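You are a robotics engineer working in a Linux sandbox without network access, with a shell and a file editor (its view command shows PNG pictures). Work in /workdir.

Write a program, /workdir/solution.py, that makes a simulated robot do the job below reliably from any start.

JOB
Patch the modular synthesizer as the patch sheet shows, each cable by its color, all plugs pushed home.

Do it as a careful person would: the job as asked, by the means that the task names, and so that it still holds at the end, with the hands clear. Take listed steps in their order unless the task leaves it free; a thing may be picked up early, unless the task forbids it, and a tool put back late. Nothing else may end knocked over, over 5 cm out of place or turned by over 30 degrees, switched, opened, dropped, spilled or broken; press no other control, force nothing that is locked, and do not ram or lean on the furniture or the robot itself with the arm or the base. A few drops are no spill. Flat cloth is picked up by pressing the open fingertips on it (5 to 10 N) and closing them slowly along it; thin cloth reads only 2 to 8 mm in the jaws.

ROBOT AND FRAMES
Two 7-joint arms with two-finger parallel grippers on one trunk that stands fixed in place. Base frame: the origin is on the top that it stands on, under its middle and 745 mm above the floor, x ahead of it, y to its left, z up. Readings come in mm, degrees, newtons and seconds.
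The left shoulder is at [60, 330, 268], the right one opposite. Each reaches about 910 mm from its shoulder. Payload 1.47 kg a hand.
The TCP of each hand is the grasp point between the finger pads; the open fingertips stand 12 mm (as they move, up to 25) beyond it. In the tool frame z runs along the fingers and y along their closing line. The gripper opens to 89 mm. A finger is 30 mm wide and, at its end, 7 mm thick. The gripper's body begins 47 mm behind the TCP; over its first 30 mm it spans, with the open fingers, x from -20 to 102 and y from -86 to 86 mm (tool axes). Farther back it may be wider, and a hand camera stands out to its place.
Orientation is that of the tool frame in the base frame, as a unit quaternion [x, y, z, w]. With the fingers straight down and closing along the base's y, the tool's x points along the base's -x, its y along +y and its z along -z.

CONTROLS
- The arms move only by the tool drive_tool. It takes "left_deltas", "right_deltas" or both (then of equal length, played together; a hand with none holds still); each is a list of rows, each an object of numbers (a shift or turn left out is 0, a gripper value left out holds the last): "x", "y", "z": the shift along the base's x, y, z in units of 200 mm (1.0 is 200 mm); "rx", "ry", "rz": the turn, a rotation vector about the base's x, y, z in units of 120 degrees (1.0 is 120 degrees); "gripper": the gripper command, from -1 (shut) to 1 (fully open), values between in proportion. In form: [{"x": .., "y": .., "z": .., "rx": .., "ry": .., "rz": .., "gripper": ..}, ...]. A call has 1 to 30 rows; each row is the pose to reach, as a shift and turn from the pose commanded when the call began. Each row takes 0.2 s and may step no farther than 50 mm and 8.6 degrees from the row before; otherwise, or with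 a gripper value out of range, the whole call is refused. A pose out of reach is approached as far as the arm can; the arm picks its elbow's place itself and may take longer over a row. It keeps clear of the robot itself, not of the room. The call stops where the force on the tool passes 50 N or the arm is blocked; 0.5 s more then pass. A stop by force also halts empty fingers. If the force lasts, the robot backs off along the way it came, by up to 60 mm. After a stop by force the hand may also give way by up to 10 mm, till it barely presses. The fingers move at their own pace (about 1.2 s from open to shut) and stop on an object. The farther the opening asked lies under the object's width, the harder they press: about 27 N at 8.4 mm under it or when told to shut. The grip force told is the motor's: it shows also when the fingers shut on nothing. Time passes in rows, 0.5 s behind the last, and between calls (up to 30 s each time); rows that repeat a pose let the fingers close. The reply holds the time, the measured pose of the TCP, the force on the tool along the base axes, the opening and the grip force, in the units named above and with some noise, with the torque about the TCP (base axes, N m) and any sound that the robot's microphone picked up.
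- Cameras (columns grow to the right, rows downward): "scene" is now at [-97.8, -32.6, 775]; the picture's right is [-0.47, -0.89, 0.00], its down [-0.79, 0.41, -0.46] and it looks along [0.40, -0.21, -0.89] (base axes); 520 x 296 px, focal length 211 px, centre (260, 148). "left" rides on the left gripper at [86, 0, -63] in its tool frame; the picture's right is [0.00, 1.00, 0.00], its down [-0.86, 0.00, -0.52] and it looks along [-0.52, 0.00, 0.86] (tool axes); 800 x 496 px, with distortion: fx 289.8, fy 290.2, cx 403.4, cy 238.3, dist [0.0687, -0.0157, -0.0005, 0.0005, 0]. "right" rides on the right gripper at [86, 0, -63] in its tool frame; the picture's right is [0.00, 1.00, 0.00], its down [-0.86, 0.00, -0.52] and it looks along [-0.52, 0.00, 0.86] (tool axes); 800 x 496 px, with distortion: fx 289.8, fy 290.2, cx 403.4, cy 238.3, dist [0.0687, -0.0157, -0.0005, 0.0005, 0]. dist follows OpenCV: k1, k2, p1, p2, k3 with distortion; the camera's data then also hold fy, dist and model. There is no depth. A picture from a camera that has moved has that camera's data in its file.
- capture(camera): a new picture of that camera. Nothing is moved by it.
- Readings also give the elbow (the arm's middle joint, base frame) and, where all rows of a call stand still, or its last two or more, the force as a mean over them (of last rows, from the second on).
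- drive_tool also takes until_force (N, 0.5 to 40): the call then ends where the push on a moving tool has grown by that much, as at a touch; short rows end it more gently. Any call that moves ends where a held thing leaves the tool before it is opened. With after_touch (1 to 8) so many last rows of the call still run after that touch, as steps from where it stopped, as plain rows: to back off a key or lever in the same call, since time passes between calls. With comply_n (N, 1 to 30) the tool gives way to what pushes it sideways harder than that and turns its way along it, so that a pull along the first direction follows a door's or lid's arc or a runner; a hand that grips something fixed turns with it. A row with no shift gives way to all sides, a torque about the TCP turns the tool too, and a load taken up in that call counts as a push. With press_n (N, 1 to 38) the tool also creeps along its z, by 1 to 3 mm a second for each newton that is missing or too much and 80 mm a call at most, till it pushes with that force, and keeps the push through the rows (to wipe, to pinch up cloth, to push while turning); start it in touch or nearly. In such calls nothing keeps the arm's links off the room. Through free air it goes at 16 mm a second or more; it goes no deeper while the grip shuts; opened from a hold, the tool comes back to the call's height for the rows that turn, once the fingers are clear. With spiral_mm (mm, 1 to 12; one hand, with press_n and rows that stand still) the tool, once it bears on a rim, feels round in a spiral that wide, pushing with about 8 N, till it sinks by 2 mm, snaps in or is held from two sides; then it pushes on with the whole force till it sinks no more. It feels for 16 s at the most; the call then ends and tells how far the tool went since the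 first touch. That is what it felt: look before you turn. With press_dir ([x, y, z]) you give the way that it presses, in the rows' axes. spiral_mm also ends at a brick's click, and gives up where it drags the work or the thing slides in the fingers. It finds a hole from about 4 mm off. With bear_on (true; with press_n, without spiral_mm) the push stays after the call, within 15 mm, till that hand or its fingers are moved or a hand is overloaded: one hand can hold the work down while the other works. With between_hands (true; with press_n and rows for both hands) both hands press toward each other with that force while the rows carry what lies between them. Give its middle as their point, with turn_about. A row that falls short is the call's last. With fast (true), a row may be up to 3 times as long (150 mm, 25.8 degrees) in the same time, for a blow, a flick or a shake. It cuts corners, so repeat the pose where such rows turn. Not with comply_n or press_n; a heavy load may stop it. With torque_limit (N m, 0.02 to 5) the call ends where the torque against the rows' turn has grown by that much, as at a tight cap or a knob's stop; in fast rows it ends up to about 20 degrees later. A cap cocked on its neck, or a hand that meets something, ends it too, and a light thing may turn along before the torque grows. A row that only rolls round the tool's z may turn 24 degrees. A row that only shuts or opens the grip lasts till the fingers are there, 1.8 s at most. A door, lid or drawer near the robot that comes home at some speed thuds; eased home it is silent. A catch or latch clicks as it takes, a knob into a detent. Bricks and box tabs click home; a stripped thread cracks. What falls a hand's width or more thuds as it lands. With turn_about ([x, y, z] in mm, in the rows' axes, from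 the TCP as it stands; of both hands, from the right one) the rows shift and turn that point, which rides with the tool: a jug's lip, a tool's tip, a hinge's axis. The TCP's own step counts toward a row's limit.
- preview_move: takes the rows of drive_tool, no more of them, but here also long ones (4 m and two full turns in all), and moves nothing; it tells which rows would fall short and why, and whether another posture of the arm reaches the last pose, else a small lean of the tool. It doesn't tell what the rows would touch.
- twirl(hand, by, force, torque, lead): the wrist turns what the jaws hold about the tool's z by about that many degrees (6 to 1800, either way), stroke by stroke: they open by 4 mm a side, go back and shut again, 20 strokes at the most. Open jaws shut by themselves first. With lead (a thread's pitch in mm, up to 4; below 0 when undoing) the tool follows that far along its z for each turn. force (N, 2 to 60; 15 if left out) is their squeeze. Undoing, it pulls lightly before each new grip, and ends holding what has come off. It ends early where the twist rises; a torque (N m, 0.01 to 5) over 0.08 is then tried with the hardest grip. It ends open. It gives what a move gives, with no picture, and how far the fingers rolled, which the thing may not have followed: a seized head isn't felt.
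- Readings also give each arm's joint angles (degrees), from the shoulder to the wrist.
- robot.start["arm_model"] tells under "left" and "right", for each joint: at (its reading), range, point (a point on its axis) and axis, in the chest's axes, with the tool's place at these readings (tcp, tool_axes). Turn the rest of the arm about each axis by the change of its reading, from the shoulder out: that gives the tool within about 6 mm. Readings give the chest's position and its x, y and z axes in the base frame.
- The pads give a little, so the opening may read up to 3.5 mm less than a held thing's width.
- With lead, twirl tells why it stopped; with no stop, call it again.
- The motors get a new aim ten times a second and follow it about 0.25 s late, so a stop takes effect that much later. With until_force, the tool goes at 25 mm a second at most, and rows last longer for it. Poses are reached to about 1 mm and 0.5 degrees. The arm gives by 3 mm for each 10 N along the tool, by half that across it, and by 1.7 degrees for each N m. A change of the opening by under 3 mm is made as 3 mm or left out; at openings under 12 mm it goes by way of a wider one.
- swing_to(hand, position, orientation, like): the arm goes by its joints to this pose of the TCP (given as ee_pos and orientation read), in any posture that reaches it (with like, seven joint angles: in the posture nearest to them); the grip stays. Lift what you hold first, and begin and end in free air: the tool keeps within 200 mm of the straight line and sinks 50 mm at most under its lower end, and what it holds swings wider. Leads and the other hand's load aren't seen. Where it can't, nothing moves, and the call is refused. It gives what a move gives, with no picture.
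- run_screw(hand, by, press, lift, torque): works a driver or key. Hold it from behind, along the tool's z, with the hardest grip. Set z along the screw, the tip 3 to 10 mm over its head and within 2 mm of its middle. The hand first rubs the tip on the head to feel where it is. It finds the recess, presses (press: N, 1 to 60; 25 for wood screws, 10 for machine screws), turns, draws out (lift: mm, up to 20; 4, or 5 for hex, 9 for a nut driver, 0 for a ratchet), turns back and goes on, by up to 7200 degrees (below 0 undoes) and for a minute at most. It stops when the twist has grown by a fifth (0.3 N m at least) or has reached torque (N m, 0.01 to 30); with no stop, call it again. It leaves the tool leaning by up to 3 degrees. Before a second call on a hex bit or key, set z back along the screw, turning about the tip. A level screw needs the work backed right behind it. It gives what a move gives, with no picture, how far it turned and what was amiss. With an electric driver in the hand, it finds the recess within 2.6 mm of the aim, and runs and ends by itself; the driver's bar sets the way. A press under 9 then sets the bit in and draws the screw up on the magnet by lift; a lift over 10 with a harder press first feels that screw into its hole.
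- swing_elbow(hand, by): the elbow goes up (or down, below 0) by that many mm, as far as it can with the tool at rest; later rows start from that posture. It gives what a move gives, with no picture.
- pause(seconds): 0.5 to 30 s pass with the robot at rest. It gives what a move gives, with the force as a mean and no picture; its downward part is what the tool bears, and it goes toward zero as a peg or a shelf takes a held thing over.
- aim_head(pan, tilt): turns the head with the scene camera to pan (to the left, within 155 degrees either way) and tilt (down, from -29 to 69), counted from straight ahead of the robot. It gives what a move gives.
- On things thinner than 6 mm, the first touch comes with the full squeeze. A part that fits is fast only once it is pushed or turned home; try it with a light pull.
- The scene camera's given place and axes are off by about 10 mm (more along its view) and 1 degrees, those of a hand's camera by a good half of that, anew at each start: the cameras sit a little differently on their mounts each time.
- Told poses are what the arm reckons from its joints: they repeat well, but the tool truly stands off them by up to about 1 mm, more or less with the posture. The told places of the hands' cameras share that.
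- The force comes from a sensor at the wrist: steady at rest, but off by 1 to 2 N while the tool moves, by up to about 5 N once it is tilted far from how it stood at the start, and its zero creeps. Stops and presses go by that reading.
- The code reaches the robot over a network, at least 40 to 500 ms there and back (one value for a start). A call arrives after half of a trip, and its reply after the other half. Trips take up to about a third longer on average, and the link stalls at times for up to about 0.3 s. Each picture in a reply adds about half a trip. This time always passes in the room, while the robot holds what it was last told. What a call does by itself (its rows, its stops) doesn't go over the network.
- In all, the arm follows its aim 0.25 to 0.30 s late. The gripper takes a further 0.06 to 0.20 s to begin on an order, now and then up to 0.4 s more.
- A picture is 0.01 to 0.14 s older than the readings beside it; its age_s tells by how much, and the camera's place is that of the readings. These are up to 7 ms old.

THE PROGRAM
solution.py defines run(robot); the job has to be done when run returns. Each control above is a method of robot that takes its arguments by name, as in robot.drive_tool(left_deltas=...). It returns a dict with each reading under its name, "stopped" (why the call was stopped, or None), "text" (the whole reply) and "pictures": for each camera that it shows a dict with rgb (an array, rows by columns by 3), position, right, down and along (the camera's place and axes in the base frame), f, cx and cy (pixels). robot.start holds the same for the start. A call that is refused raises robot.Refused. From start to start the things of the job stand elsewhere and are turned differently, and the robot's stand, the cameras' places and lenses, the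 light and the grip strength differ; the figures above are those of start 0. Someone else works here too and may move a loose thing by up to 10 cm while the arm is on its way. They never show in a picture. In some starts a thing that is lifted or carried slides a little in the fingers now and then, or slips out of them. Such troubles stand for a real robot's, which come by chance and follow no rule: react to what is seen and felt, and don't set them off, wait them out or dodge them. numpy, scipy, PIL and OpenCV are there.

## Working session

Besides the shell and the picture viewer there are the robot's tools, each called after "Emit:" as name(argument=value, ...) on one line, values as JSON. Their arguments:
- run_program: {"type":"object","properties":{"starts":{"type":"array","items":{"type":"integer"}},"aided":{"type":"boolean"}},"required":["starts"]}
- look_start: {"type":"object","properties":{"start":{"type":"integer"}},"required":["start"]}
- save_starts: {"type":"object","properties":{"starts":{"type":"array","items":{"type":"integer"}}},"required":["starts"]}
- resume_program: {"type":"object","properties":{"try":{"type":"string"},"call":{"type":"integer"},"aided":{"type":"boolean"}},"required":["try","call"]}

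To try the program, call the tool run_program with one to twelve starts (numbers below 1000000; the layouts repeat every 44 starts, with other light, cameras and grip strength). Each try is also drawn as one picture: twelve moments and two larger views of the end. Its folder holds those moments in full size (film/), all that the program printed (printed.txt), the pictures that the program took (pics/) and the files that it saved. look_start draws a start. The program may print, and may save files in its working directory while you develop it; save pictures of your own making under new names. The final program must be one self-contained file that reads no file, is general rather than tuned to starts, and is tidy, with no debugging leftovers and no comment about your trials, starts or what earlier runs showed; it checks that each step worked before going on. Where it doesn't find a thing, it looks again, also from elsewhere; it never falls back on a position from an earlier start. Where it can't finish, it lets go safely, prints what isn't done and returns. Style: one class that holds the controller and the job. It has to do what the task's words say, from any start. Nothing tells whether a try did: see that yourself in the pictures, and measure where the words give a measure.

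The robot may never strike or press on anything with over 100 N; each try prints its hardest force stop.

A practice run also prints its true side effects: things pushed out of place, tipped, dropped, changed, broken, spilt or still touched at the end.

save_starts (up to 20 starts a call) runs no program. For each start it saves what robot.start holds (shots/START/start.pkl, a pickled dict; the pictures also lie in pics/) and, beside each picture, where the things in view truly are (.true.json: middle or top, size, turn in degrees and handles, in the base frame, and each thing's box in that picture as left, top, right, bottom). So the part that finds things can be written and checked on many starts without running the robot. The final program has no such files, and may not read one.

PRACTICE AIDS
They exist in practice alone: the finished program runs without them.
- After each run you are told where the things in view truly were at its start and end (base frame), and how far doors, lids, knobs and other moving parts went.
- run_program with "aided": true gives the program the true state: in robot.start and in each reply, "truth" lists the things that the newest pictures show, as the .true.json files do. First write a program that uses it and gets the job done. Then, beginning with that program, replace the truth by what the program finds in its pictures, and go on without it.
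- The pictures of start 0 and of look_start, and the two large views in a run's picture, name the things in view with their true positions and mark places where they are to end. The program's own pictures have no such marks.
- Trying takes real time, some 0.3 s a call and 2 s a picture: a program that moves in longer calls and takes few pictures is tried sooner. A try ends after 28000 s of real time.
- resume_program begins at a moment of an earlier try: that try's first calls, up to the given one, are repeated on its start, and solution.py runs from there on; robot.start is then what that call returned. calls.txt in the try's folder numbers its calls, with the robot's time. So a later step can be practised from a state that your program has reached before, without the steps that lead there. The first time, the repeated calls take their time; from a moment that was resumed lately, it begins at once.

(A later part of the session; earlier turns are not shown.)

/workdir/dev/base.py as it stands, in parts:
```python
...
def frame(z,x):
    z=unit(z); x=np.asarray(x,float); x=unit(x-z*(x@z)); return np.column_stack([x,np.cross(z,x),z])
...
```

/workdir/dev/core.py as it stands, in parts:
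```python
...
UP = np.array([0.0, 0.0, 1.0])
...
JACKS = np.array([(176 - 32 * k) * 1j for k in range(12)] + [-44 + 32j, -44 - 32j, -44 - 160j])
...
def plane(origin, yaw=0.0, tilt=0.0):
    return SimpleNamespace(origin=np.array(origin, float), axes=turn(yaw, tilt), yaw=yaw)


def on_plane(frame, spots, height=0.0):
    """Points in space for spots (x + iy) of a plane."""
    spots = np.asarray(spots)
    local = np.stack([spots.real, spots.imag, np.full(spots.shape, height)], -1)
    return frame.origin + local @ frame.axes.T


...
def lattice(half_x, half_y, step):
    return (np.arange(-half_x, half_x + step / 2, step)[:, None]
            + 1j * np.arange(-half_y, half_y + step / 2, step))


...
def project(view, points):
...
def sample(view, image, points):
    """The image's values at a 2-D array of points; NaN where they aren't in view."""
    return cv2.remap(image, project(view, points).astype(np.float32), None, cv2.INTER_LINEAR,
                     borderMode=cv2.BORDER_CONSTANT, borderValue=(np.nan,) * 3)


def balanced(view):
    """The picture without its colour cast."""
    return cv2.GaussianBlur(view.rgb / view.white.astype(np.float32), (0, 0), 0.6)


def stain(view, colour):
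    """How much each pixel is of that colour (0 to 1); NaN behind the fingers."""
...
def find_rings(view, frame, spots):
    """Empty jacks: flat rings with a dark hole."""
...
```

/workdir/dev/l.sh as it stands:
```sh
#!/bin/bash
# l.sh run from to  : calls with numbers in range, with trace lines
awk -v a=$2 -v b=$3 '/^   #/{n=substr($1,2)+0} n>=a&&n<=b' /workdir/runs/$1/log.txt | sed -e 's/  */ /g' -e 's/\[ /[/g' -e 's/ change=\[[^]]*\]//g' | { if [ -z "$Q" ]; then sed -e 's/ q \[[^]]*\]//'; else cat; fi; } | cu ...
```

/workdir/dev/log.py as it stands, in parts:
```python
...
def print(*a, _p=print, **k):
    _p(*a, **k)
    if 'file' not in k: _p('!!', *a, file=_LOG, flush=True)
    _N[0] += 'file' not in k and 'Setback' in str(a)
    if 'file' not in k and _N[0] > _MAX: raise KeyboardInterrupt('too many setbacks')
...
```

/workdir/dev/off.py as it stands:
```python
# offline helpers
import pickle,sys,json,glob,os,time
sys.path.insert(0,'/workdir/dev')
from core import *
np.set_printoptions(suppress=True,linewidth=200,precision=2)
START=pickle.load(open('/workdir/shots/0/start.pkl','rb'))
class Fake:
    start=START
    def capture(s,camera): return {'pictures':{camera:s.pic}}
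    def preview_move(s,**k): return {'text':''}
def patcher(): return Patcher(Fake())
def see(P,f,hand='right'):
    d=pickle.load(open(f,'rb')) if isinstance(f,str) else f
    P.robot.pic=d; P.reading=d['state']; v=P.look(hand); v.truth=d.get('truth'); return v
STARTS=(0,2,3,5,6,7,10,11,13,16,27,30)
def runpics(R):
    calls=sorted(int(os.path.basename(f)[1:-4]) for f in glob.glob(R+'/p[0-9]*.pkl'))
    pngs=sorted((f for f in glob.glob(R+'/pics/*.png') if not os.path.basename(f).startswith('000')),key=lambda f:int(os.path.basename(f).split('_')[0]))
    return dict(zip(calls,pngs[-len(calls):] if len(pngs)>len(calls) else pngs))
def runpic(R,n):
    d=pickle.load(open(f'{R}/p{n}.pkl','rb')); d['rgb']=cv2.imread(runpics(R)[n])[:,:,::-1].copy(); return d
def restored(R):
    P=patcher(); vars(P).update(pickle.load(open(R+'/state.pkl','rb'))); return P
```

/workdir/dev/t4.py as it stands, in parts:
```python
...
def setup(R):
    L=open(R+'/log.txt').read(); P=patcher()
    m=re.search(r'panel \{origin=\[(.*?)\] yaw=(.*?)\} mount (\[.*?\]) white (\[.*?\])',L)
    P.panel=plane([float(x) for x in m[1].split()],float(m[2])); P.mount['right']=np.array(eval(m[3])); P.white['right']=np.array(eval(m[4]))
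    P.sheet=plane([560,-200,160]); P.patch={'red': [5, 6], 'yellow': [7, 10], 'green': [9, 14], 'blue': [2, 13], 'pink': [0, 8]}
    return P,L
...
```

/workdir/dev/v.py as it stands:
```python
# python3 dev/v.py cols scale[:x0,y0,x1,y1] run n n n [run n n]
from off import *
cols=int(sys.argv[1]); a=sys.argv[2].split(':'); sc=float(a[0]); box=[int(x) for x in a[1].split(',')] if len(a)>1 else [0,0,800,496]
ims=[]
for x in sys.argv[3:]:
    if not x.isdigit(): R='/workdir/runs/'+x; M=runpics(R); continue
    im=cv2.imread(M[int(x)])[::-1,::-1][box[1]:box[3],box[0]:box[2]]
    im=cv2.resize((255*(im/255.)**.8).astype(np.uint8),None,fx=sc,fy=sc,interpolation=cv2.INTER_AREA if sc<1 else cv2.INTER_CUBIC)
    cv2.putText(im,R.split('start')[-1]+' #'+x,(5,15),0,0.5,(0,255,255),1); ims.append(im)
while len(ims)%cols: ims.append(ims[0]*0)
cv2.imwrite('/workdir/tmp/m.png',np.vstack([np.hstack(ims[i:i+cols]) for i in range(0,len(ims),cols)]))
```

```bash
cd /workdir; python3 dev/sum.py 021 | cut -c1-900; grep -n "advance (pink)" runs/021_start16/log.txt | head -2; awk '/advance \(pink\)/{n++} n>=2' runs/021_start16/log.txt | sed 's/ q \[[^]]*\]//' | cut -c1-230 | head -50
```

```text
021_start16 t1300 B30 j2 B30 j13 R30 j5 R R30 j6 R Y30 j10 Y30 j7 L-1,0 R P30 j0 P30 [#492 the right hand didn't get there (stopped in row 11 (right hand): the force on the tool changed by as much as was asked; the commanded pose now lies on the row's line, as far along as the tool got).] P30 [#526 the right hand didn't get there (stopped in row 11 (right hand): the force on the tool changed by as much as was asked; the commanded pose now lies on the row's line, as far along as the tool got).] P30 [#560 the right hand didn't get there (stopped in row 11 (right hand): the force on the tool changed by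 as much as was asked; the commanded pose now lies on the row's line, as far along as the tool got).] <#563 thud> P30 [#593 the right hand didn't get there (stopped in row 11 (right hand): the force on the tool changed by as much as was asked; the commanded pose now lies on the row's line, as 
     snaps [23, 16, 16, 14, 16, 14] spirals [8, 6, 10, 14, 4, 5, 12]
021_start17 t1692 B30 j2 L6,-0 B30 j13 R30 j5 R30 j6 [#218 there is no plug in FILTER IN.] ASIDE#227 DRAW#239 j5 ASIDE#273 DRAW#285 j5 ASIDE#320 DRAW#332 j5 ASIDE#366 DRAW#378 j5 ASIDE#412 DRAW#424 j5 R30 j6 Y30 j10 L6,-1 Y30 j7 R P30 j0 L6,-0 P30 j8 [#778 the plug in CLOCK GATE isn't home.] G30 j14 R G48 j9
     snaps [22, 10, 11, 12, 14, 21, 16, 24, 22, 22] spirals [18, 6, 3, 17, 8, 3, 19, 14, 4, 5, 18]
021_start18 t1160 B30 j2 B30s j13 L-1,-0 R30 j5 R30 j6 Y30 j10 Y30 j7 P30 j0 P30 j8 G30 j14 G30-s j9 L1,2
     snaps [34, 16, 15, 18, 22, 10, 8, 31, 14, 15] spirals [6, 4, 4, 3, 11, 3]
021_start19 t1061 B30 j2 L1,0 B30 j13 L-1,-1 R30 j5 R30 j6 Y30 j10 Y30 j7 P30 j0 P30 j8 G30 j14 L3,2 G40-s j9
     snaps [11, 17, 19, 17, 15, 25, 12, 12, 20, 12] spirals [12, 12]
021_start20 t1177 B30 j2 B30 j13 R30 j5 R R30 j6 [#270 the plug in OSCILLATOR RAMP isn't home.] Y30 j10 Y30 j7 R P30 j0 P30 j8 G30 j14 G40-s j9
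     snaps [12, 14, 12, 20, 11, 15, 18, 24, 7, 17] spirals [17, 4, 5]
021_start21 t1102 B30 j2 B30 j13 R30 j5 R30 j6 R Y30 j10 Y30 j7 L7,-1 R P30 j0 L99 P30 j8 G30 j14 L7,-1 G40-s j9
     snaps [20, 16, 12, 11, 14, 20, 8, 27, 22, 16] spirals [17, 11, 17]
553:> advance (pink)
617:> advance (pink)
> advance (pink)
   #462 t849 r8 [286.9 -76.1 184.7] [0.  0.1 0.3] F [-0.1  0.8 -0.8] o 19.6   
   #463 t851 r1 [287.  -76.1 184.7] [0.  0.1 0.3] F [-0.2  0.7 -0.8] o 88.7   
   #464 PIC 96 right
   #465 t853 r4 [249.4 -11.1 199.9] [ 0.  -0.2 -0.3] F [-0.1  0.8 -0.6] o 88.7   
   #466 PIC 97 right
   #467 t855 r4 [284.4  54.3 184.2] [0.  0.2 0.2] F [-0.3  0.8 -0.6] o 88.7   
   #468 PIC 98 right
> note_empty (0)
< pick_out ({colour=pink front=[182.7 -10.2  14. ] axis=[-0.95, 0.312, -0.0] views=3 quality=0.94610685 change=[ 0.1 -0.1  0.  -0.7 -0. ]})
  truth [([248.0, -160.0, 70.0], 79.0, 1), ([192.0, -15.0, 14.0], 72.0, 90)]
> advance (pink)
   #469 t863 r6 [286.1 -64.4 270.5] [-0.1 -0.2  0.2] F [-0.2  0.8 -0.8] o 88.7   
   #470 PIC 99 right
   #471 t866 r9 [ 293.7 -333.7  270.4] [-0.1 -0.  -0.3] F [-0.2  0.9 -0.5] o 88.7   
   #472 PIC 100 right
   #473 t868 r9 [ 300.6 -584.3  268.9] [0.5 0.1 0. ] F [-0.2  1.  -0.9] o 88.7   
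   #474 PIC 101 right
< overview 
  seen {'red': 23, 'yellow': -103, 'green': 389, 'blue': 20, 'pink': 200}
< plan_station {tip=-30.0+342.0j way=1.0+0.0j floor=9.00 jack=0 cost=2.00}
   #475 t873 r12 [ 290.  -197.4  185.2] [-0.2 -0.1 -0.1] F [-0.3  0.7 -0.6] o 88.7   
   #476 PIC 102 right
   #477 t875 r4 [ 333.8 -133.9  200.5] [-0.1 -0.1  0. ] F [-0.5  0.8 -0.7] o 88.7   
   #478 PIC 103 right
   #479 t877 r5 [286.8 -68.8 185.1] [-0.2  0.3  0.2] F [-0.3  0.8 -0.7] o 88.7   
   #480 PIC 104 right
< pick_out ({colour=pink front=[182.8  -9.6  14. ] axis=[-0.948, 0.319, -0.0] views=3 quality=0.9283688 change=[-1.4  0.4 -0.   0.9 -0. ]})
  truth [([248.0, -160.0, 70.0], 79.0, 1), ([192.0, -15.0, 14.0], 72.0, 90)]
> take ({colour=pink front=[182.8  -9.6  14. ] axis=[-0.948, 0.319, -0.0] views=3 quality=0.9283688 change=[-1.4  0.4 -0.   0.9 -0. ]}, (30, 30, 0, False, 3.00))
   #482 t884 r1 [287.  -69.1 185. ] [0.3 0.5 0.3] F [-0.2  0.7 -0.9] o 32.5   
   #483 t889 r22 [265.2 -37.  230.3] [139.1  -0.4   0. ] F [-0.1  0.7 -0.8] o 32.5   
   #484 t893 r14 [210.3 -19.   69.5] [162.  -60.1  -0.4] F [-0.1  0.6 -1.1] o 32.5   
   #485 PIC 105 right
  fit {colour=pink front=[183.  -10.3  14. ] axis=[-0.949, 0.314, -0.0] views=1 quality=0.9717674 change=[-0.3  0.6 -0.   0.3 -0. ]}
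  fit {colour=pink front=[215.9 -21.1  14. ] axis=[0.95, -0.311, 0.0] views=1 quality=0.8136648 change=[ 5.  -0.3 -0.   0.5  0. ]}
   #486 t895 r1 [210.4 -19.   69.9] [161.8 -59.9  -0.3] F [ 0.   0.5 -1. ] o 19.2   
   #487 t896 r2 [211.7 -19.5  46.5] [161.8 -59.9  -0.3] F [ 0.1  0.5 -1.1] o 19.2   
   #488 t899 r11 [213.1 -19.6  34.6] [161.5 -60.    0.1] F [ 0.   0.6 -0.1] o 19.2 {'until_force': 3.0} STOP 11 the force on the tool changed by as much as was asked; the commanded pose now lies on the row's line,  
   #489 t900 r1 [212.4 -20.2  35.7] [161.5 -60.    0.1] F [ 0.   0.8 -1. ] o 19.2   
   #490 t901 r1 [212.5 -20.1  35.6] [161.5 -60.    0.1] F [ 0.   0.7 -1. ] o 9.7   
   #491 t902 r3 [211.5 -20.6  65.2] [161.5 -59.9   0. ] F [ 0.   0.6 -1.2] o 9.7   
  held {colour=pink front=[-3.8 -0.  38.1] axis=[0.5, -0.0, 0.866]}
> lay_out ([182.8  -9.6  14. ], {tip=-30.0+342.0j way=1.0+0.0j floor=9.00 jack=0 cost=2.00})
   #492 t919 r12 [227.2 -11.8 445.2] [161.1 -11.4   0.5] F [-0.1  0.7 -0.9] o 9.7 {'until_force': 7} STOP 11 the force on the tool changed by as much as was asked; the commanded pose now lies on the row's line,  
!! Setback: the right hand didn't get there (stopped in row 11 (right hand): the force on the tool changed by as much as was asked; the commanded pose now lies on the row's line, as far along as the tool got).
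> release ()
> put_down ()
   #493 t926 r30 [227.  -11.3 294.2] [161.1 -11.6  -0. ] F [ 0.1  0.7 -0.7] o 9.7 {'until_force': 3.0}  
   #494 t932 r30 [226.7 -11.6 143.7] [161.1 -11.6  -0. ] F [ 0.   0.7 -0.7] o 9.7 {'until_force': 3.0}  
```

```bash
cd /workdir && python3 dev/v.py 2 1.2 021_start16 464 466 468 476; cd dev; cat > t22.py <<'EOF'
from t4 import *
R='/workdir/runs/021_start16'; P,L=setup(R)
for n in (464,466,468,470,472,474,476,478,480):
    v=see(P,runpic(R,n)); frame=plane(on_plane(P.panel,JACKS[0]),P.panel.yaw)
    b=frame.origin+np.arange(10,26,2)[None,:,None]*UP
    print(n,project(v,b)[0,[0,-1]].round().tolist(),sample(v,stain(v,'pink'),b)[0],find_rings(v,frame,lattice(14,14,0.5)), sample(v,cv2.cvtColor(balanced(v),cv2.COLOR_RGB2HSV),b)[0,3])
print(P.white, P.panel)
EOF
python3 -W ignore t22.py
```

```text
464 [[515.0, 257.0], [521.0, 268.0]] [0. 0. 0. 0. 0. 0. 0. 0.] [] [260.33   0.3  257.34]
466 [[609.0, 201.0], [622.0, 210.0]] [0.16 0.12 0.   0.   0.03 0.12 0.1  0.  ] [] [271.24   0.33 233.57]
468 [[706.0, 254.0], [725.0, 266.0]] [0.31 0.04 0.   0.   0.   0.   0.   0.  ] [] [268.57   0.33 246.01]
470 [[499.0, 208.0], [503.0, 214.0]] [0. 0. 0. 0. 0. 0. 0. 0.] [] [268.91   0.32 231.54]
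472 [[229.0, 215.0], [221.0, 221.0]] [0.99 0.99 0.97 0.96 0.94 0.92 0.92 0.9 ] [] [303.91   0.42 171.66]
474 [[-35.0, 217.0], [-54.0, 224.0]] [nan nan nan nan nan nan nan nan] [] [nan nan nan]
476 [[353.0, 260.0], [350.0, 271.0]] [0.74 0.75 0.49 0.56 0.56 0.28 0.62 0.36] [] [278.31   0.34 215.08]
478 [[433.0, 290.0], [434.0, 301.0]] [0. 0. 0. 0. 0. 0. 0. 0.] [] [266.39   0.32 254.78]
480 [[525.0, 255.0], [532.0, 267.0]] [0. 0. 0. 0. 0. 0. 0. 0.] [] [262.16   0.31 249.98]
{'left': array([1., 1., 1.]), 'right': array([1.12, 1.02, 0.86])} namespace(origin=array([ 253.9, -334.8,   55.1]), axes=array([[ 1.  , -0.03,  0.  ],
       [ 0.03,  1.  ,  0.  ],
       [ 0.  ,  0.  ,  1.  ]]), yaw=1.58)
```

View /workdir/tmp/m.png

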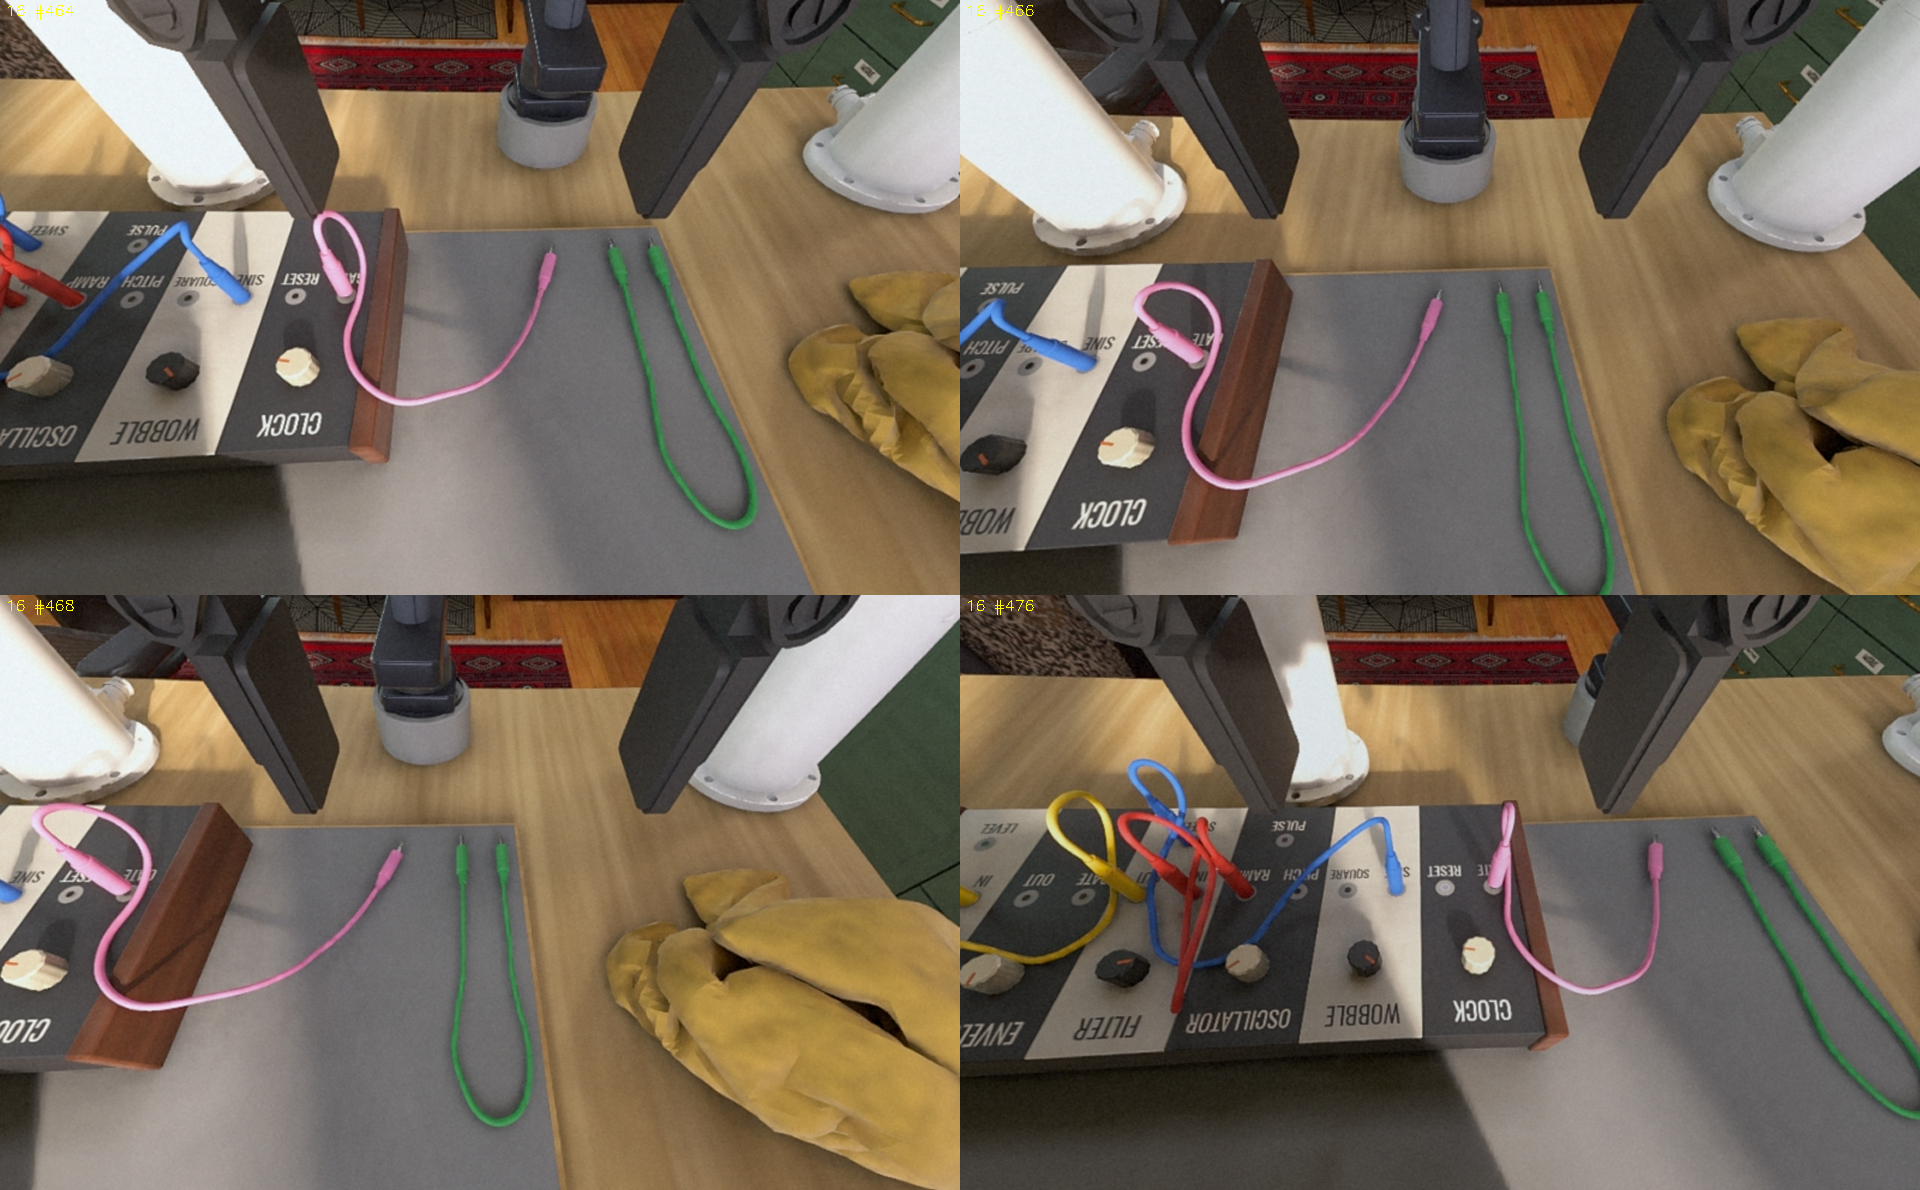

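```bash
cd /workdir && dev/l.sh 021_start17 198 230 | cut -c1-170; dev/l.sh 021_start17 230 470 | grep -E "pick_out|truth|plan_st|take" | cut -c1-200
```

```text
 #198 t369 r3 [269.3 -441.3 110.3] [-155.4 -60. -0.1] F [-0.3 -0.3 -0.5] o 9.5 
 held {colour=red front=[-4.1 0. 37.9] axis=[0.505, 0.0, 0.863]}
> carry (6, 5)
 #199 t380 r12 [343.5 -301.5 249.6] [-155.3 0.1 0.2] F [0.1 -0.5 -0.1] o 9.2 {'until_force': 7} 
 #200 t385 r22 [355.7 -301.5 235.4] [1. 2.5 0.1] F [0.2 -0.3 0.4] o 9.2 
 #201 t386 r6 [347.6 -318.4 164.5] [1.4 18.1 -0.2] F [0.1 -0.4 -0.2] o 9.2 
> plug_in (6)
 #202 t388 r5 [286. -297.2 154.5] [1.5 18.2 0.2] F [0.6 -1. -0.5] o 9.2 
 #203 PIC 44 right
 #204 t389 r1 [285.7 -306.9 144.9] [0.9 11.9 -0.1] F [0.4 -0.3 0. ] o 9.2 
 #205 PIC 45 right
 #206 t390 r2 [286.6 -325.5 134.2] [1.2 23.8 0. ] F [0. -0.5 0. ] o 9.2 
 #207 PIC 46 right
 #208 t392 r1 [285.9 -316.7 123. ] [1.3 30.1 -0.1] F [0. -0.5 0. ] o 9.2 
 #209 PIC 47 right
< see_held {colour=red front=[263.4 -317.3 92.1] axis=[0.004, -0.002, -1.0] quality=0.10} raw lean 3 y 2.2
 truth [([262.0, -286.0, 71.0], 102.0, 0), ([264.0, -318.0, 103.0], 118.0, 3)]
< aim [263.8 -319.7 55. ]
< cover (0, 0)
> set_pin (6, [286.4 -317.1 85.8 1.3 30.3 0. ], 0)
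 #210 t394 r3 [286.2 -317.5 104.1] [1.3 30.1 -0.1] F [0.1 -0.4 0.1] o 9.2 
 #211 t396 r19 [286.5 -317.1 98.9] [1.7 30.4 0.5] F [0. -0.5 1.5] o 9.2 {'until_force': 5.0} STOP 8 the force on the tool changed by as much as was asked; the commanded p
 #212 t413 r3 [286.5 -317.2 95. ] [3.7 31.2 0.2] F [-1.1 -2.3 6.4] o 9.5 {'press_n': 7, 'press_dir': [0, 0, -1], 'spiral_mm': 3.5} 
 #213 t414 r1 [286.4 -314.9 94.9] [4.3 31. 0.1] F [-0.5 -3.1 6.7] o 9.5 
 #214 t415 r1 [285.9 -317.7 94.7] [4.6 31.1 0.6] F [-0.8 2. 5.7] o 9.5 
 #215 t416 r1 [285.8 -317.3 94.6] [4.3 31.1 0. ] F [-0.8 -2.5 6.7] o 9.5 
< set_pin True
 #216 t417 r1 [285.8 -317.2 94.7] [4.4 31. 0.3] F [0. -0.6 0.2] o 19.5 
> push_home (6)
 #217 t419 r4 [274.2 -319.3 111.5] [1.3 27.8 -0.2] F [0. -0.5 -0.2] o 19.5 {'until_force': 6} 
 #218 t420 r1 [274.4 -319.2 111.4] [1.3 27.9 -0.2] F [0.1 -0.3 0. ] o 0.0 
> note_empty (6)
!! Setback: there is no plug in FILTER IN.
> release ()
 #219 t421 r1 [274.4 -319.3 111.4] [1.3 27.9 -0.2] F [0. -0.5 0. ] o 18.8 
 #220 t422 r2 [274.8 -319.1 185.1] [1.3 27.7 -0. ] F [-0.1 -0.3 -0.1] o 18.8 
> advance (red)
 #221 t424 r6 [304.5 -373.7 184.7] [0.2 0.2 0.1] F [0.1 -0.4 0.2] o 18.8 
 #222 t426 r1 [304.5 -373.6 184.6] [0.2 0.2 0. ] F [0. -0.4 0.2] o 88.8 
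 #223 PIC 48 right
 #224 t428 r5 [351.3 -439. 200.1] [-0.2 0.2 -0. ] F [-0.1 -0.3 0.1] o 88.8 
 #225 PIC 49 right
 #226 t429 r4 [306.4 -503.2 185. ] [-0.2 -0.2 0.2] F [-0.1 -0.3 0.3] o 88.8 
 #227 PIC 50 right
< pick_out ({colour=red front=[265.8 -344.3 59.8] axis=[0.955, -0.297, 0.0] views=3 quality=0.75088334})
 truth [([261.0, -286.0, 71.0], 102.0, 1), ([256.0, -340.0, 59.0], -106.0, 90)]
> move_aside (red, ({colour=red front=[265.8 -344.3 59.8] axis=[0.955, -0.297, 0.0] views=3 quality=0.75088334}), 5)
 #228 t435 r5 [308.6 -552.7 270.8] [0.5 0. -0.2] F [0.1 -0.4 0. ] o 88.8 
 #229 PIC 51 right
 #230 t438 r9 [303.3 -302.9 269. ] [-0.1 0.3 -0. ] F [0.1 -0.5 0.2] o 88.8 
< plan_station {tip=-12.0-138.0j way=1.0+0.0j floor=54.80 jack=5 cost=10.22}
< plan_station {tip=-12.0-138.0j way=1.0+0.0j floor=54.80 jack=5 cost=10.22}
 truth [([262.0, -286.0, 104.0], 86.0, 1), ([297.0, -461.0, 59.0], 47.0, 90)]
< pick_out ({colour=red front=[290.5 -455.2 59.8] axis=[-0.73, 0.684, -0.0] views=3 quality=0.81380683})
 truth [([262.0, -286.0, 71.0], 86.0, 0), ([297.0, -461.0, 59.0], 47.0, 90)]
< plan_station {tip=-12.0-138.0j way=1.0+0.0j floor=54.80 jack=5 cost=31.22}
< plan_station {tip=-12.0-138.0j way=1.0+0.0j floor=54.80 jack=5 cost=31.22}
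 truth [([262.0, -287.0, 104.0], 68.0, 1), ([296.0, -462.0, 59.0], 54.0, 90)]
< pick_out ({colour=red front=[288.8 -457. 59.8] axis=[-0.796, 0.606, -0.0] views=3 quality=0.8192622})
 truth [([262.0, -286.0, 69.0], 68.0, 1), ([296.0, -462.0, 59.0], 53.0, 90)]
< plan_station {tip=6.0-138.0j way=1.0+0.0j floor=54.80 jack=5 cost=45.46}
< plan_station {tip=6.0-138.0j way=1.0+0.0j floor=54.80 jack=5 cost=45.46}
 truth [([261.0, -285.0, 103.0], 54.0, 2), ([298.0, -462.0, 59.0], 48.0, 90)]
< pick_out ({colour=red front=[291.8 -457.1 59.8] axis=[-0.741, 0.671, -0.0] views=3 quality=0.81224936})
 truth [([262.0, -286.0, 71.0], 54.0, 1), ([298.0, -462.0, 59.0], 48.0, 90)]
< plan_station {tip=-21.0-138.0j way=1.0+0.0j floor=54.80 jack=5 cost=49.46}
< plan_station {tip=-21.0-138.0j way=1.0+0.0j floor=54.80 jack=5 cost=49.46}
 truth [([261.0, -286.0, 104.0], 41.0, 2), ([264.0, -437.0, 59.0], 80.0, 90)]
< pick_out ({colour=red front=[272.5 -439.7 59.8] axis=[0.983, -0.185, 0.0] views=3 quality=0.873172})
 truth [([262.0, -286.0, 71.0], 41.0, 1), ([264.0, -437.0, 59.0], 81.0, 90)]
< plan_station {tip=-30.0-108.0j way=1.0+0.0j floor=54.80 jack=5 cost=59.00}
< plan_station {tip=-21.0-90.0j way=1.0+0.0j floor=54.80 jack=5 cost=53.50}
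 truth [([261.0, -287.0, 104.0], 28.0, 3), ([269.0, -389.0, 59.0], 146.0, 90)]
< pick_out ({colour=red front=[263.7 -399.4 59.8] axis=[-0.553, -0.833, 0.0] views=3 quality=0.9818843})
 truth [([262.0, -286.0, 71.0], 28.0, 1), ([268.0, -389.0, 59.0], 146.0, 90)]
> take ({colour=red front=[263.7 -399.4 59.8] axis=[-0.553, -0.833, 0.0] views=3 quality=0.9818843}, (30, 30, 0, False, 3.00))
```

```bash
cd /workdir && dev/l.sh 021_start17 236 275 | cut -c1-130 | grep -v "fit\|truth"; grep -h "spiral_mm" runs/021_*/log.txt runs/020_*/log.txt | sed 's/.*spiral_mm.: 3.5} //' | cut -c1-70 | sort | uniq -c
```

```text
 #236 t446 r9 [302.1 -303.9 268.9] [0. 0.3 0.2] F [0.1 -0.4 0.4] o 88.8 
 #237 PIC 55 right
 #238 t448 r9 [308.3 -552.3 270.6] [0.1 -0. 0.1] F [0.1 -0.2 0.2] o 88.8 
 #239 PIC 56 right
< overview 
 seen {'red': -73, 'yellow': -256, 'green': 386, 'blue': 41, 'pink': 257}
< plan_station {tip=-12.0-138.0j way=1.0+0.0j floor=54.80 jack=5 cost=10.22}
> draw_out (5)
 #240 t451 r1 [308.3 -552.4 270.5] [0.1 0. 0. ] F [0.1 -0.2 0.2] o 24.0 
 #241 t454 r11 [295.3 -278.3 138.8] [16.4 28. 0. ] F [0.1 -0.3 0.4] o 24.0 
 #242 t456 r5 [294.9 -278.2 92.7] [16.4 27.9 0.2] F [0. -0.4 0.2] o 24.0 {'until_force': 6} 
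 #243 t458 r4 [274. -284.2 93.5] [15.8 28.2 -0.2] F [0. -0.1 0.3] o 24.0 {'until_force': 6} 
 #244 t459 r1 [273.9 -283.7 92.9] [15.9 28.3 0.1] F [-1.3 2.6 0.4] o 9.5 
 #245 t462 r8 [274.7 -284.4 123.4] [15.8 28.2 -0.2] F [0. -0.5 -0.3] o 9.5 
> note_empty (5)
> lay_out ([265.8 -344.3 59.8], {tip=-12.0-138.0j way=1.0+0.0j floor=54.80 jack=5 cost=10.22})
 #246 t478 r11 [264.8 -344.1 505.1] [15.9 0.1 0.1] F [0.3 -0.2 -0.4] o 9.5 {'until_force': 7} 
 #247 t479 r5 [296.9 -441.1 504.3] [1.6 -0.3 -0.3] F [0. -0.2 -0.1] o 9.5 
 #248 t481 r6 [295.6 -441.2 443. ] [1.1 -0.1 0.1] F [0.3 -0.2 -0.1] o 9.5 
 #249 t486 r22 [434.3 -377.2 227.5] [1. 0.2 0.1] F [0.2 -0.3 0.1] o 9.5 
 #250 t488 r4 [433.7 -328.9 200.2] [1. 0.1 0.1] F [0.2 -0.2 -0.1] o 9.5 
> plug_in (5)
 #251 t491 r12 [274.7 -305.7 156.8] [1.5 17.9 -0.4] F [0.3 -0.1 -0.1] o 9.5 
 #252 PIC 57 right
 #253 t492 r1 [275.2 -295.2 147.5] [1.4 11.7 0.3] F [0. -0.8 -0.1] o 9.5 
 #254 PIC 58 right
 #255 t493 r2 [274.4 -277.4 135.7] [1.2 24.2 -0.4] F [0. -0.2 -0.1] o 9.5 
 #256 PIC 59 right
 #257 t494 r1 [275.1 -285.7 126.1] [1. 29.8 0.3] F [0.1 -0.1 -0.1] o 9.5 
 #258 PIC 60 right
< see_held {colour=red front=[262.3 -285.8 93.7] axis=[-0.026, 0.004, -1.0] quality=-0.17} raw lean -0 y 2.1
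< aim [262.8 -287.8 55. ]
< cover (0, 0)
> set_pin (5, [274.7 -285.5 87.7 1.3 28.3 0. ], 0)
 #259 t496 r3 [274.1 -285.1 104.8] [1.7 28.7 0.2] F [0. -0.1 -0.2] o 9.5 
 #260 t500 r18 [273.9 -285.8 92.7] [1. 28.2 -0.2] F [-0.1 -0.3 -0.3] o 9.5 {'until_force': 5.0} STOP 14 the force on the tool chan
 #261 t501 r1 [274.1 -284.8 92.9] [0.9 28.4 -0.7] F [-0.2 -4.7 -1.9] o 9.5 
 #262 t501 r1 [274.3 -285.9 92.9] [1.3 28.4 0.3] F [-1.2 3.8 0.1] o 9.5 
 #263 t502 r1 [274.3 -285.7 93. ] [1.2 28.4 -0.1] F [-0.3 0.7 0.2] o 9.5 
< set_pin True
 #264 t504 r1 [274.7 -285. 92.9] [1.2 28.4 -0.1] F [0.2 -0.2 -0.1] o 19.2 
 #265 t504 r1 [274.7 -285. 92.9] [1.2 28.4 -0.1] F [0.1 -0.1 -0.1] o 19.2 
 #266 t506 r4 [286.5 -284.9 145.6] [1.2 28.4 -0.1] F [0.4 0. -0.1] o 19.2 
> advance (red)
 #267 t508 r6 [304.7 -374. 184.8] [-0. -0.3 0.1] F [0.3 0. 0. ] o 19.2 
 #268 t510 r1 [304.5 -374.5 184.6] [-0. -0.3 0.1] F [0.4 -0.1 0.1] o 88.8 
 #269 PIC 61 right
 #270 t511 r5 [351.6 -438.1 199.9] [-0. 0.2 -0.1] F [0.3 0.1 0.1] o 88.8 
 #271 PIC 62 right
 #272 t513 r5 [306. -503.5 185.2] [0. 0. 0.] F [0.4 0. 0.1] o 88.8 
 #273 PIC 63 right
< pick_out ({colour=red front=[290.5 -455.2 59.8] axis=[-0.73, 0.684, -0.0] views=3 quality=0.81380683})
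> move_aside (red, ({colour=red front=[290.5 -455.2 59.8] axis=[-0.73, 0.684, -0.0] views=3 quality=0.81380683}), 5)
 #274 t520 r5 [309.1 -553. 269.9] [0. 0. 0.] F [0.3 -0.1 0. ] o 88.8 
 #275 PIC 64 right
      8  
     51 STOP 3 it sank and bears again, or is held from two sides; the command
      2 STOP 3 the force on the tool passed its limit at 50 N (the readings ar
```

```bash
cd /workdir && python3 dev/v.py 3 0.8 021_start17 223 252 271 298 391 410
```

```text
(no output)
```

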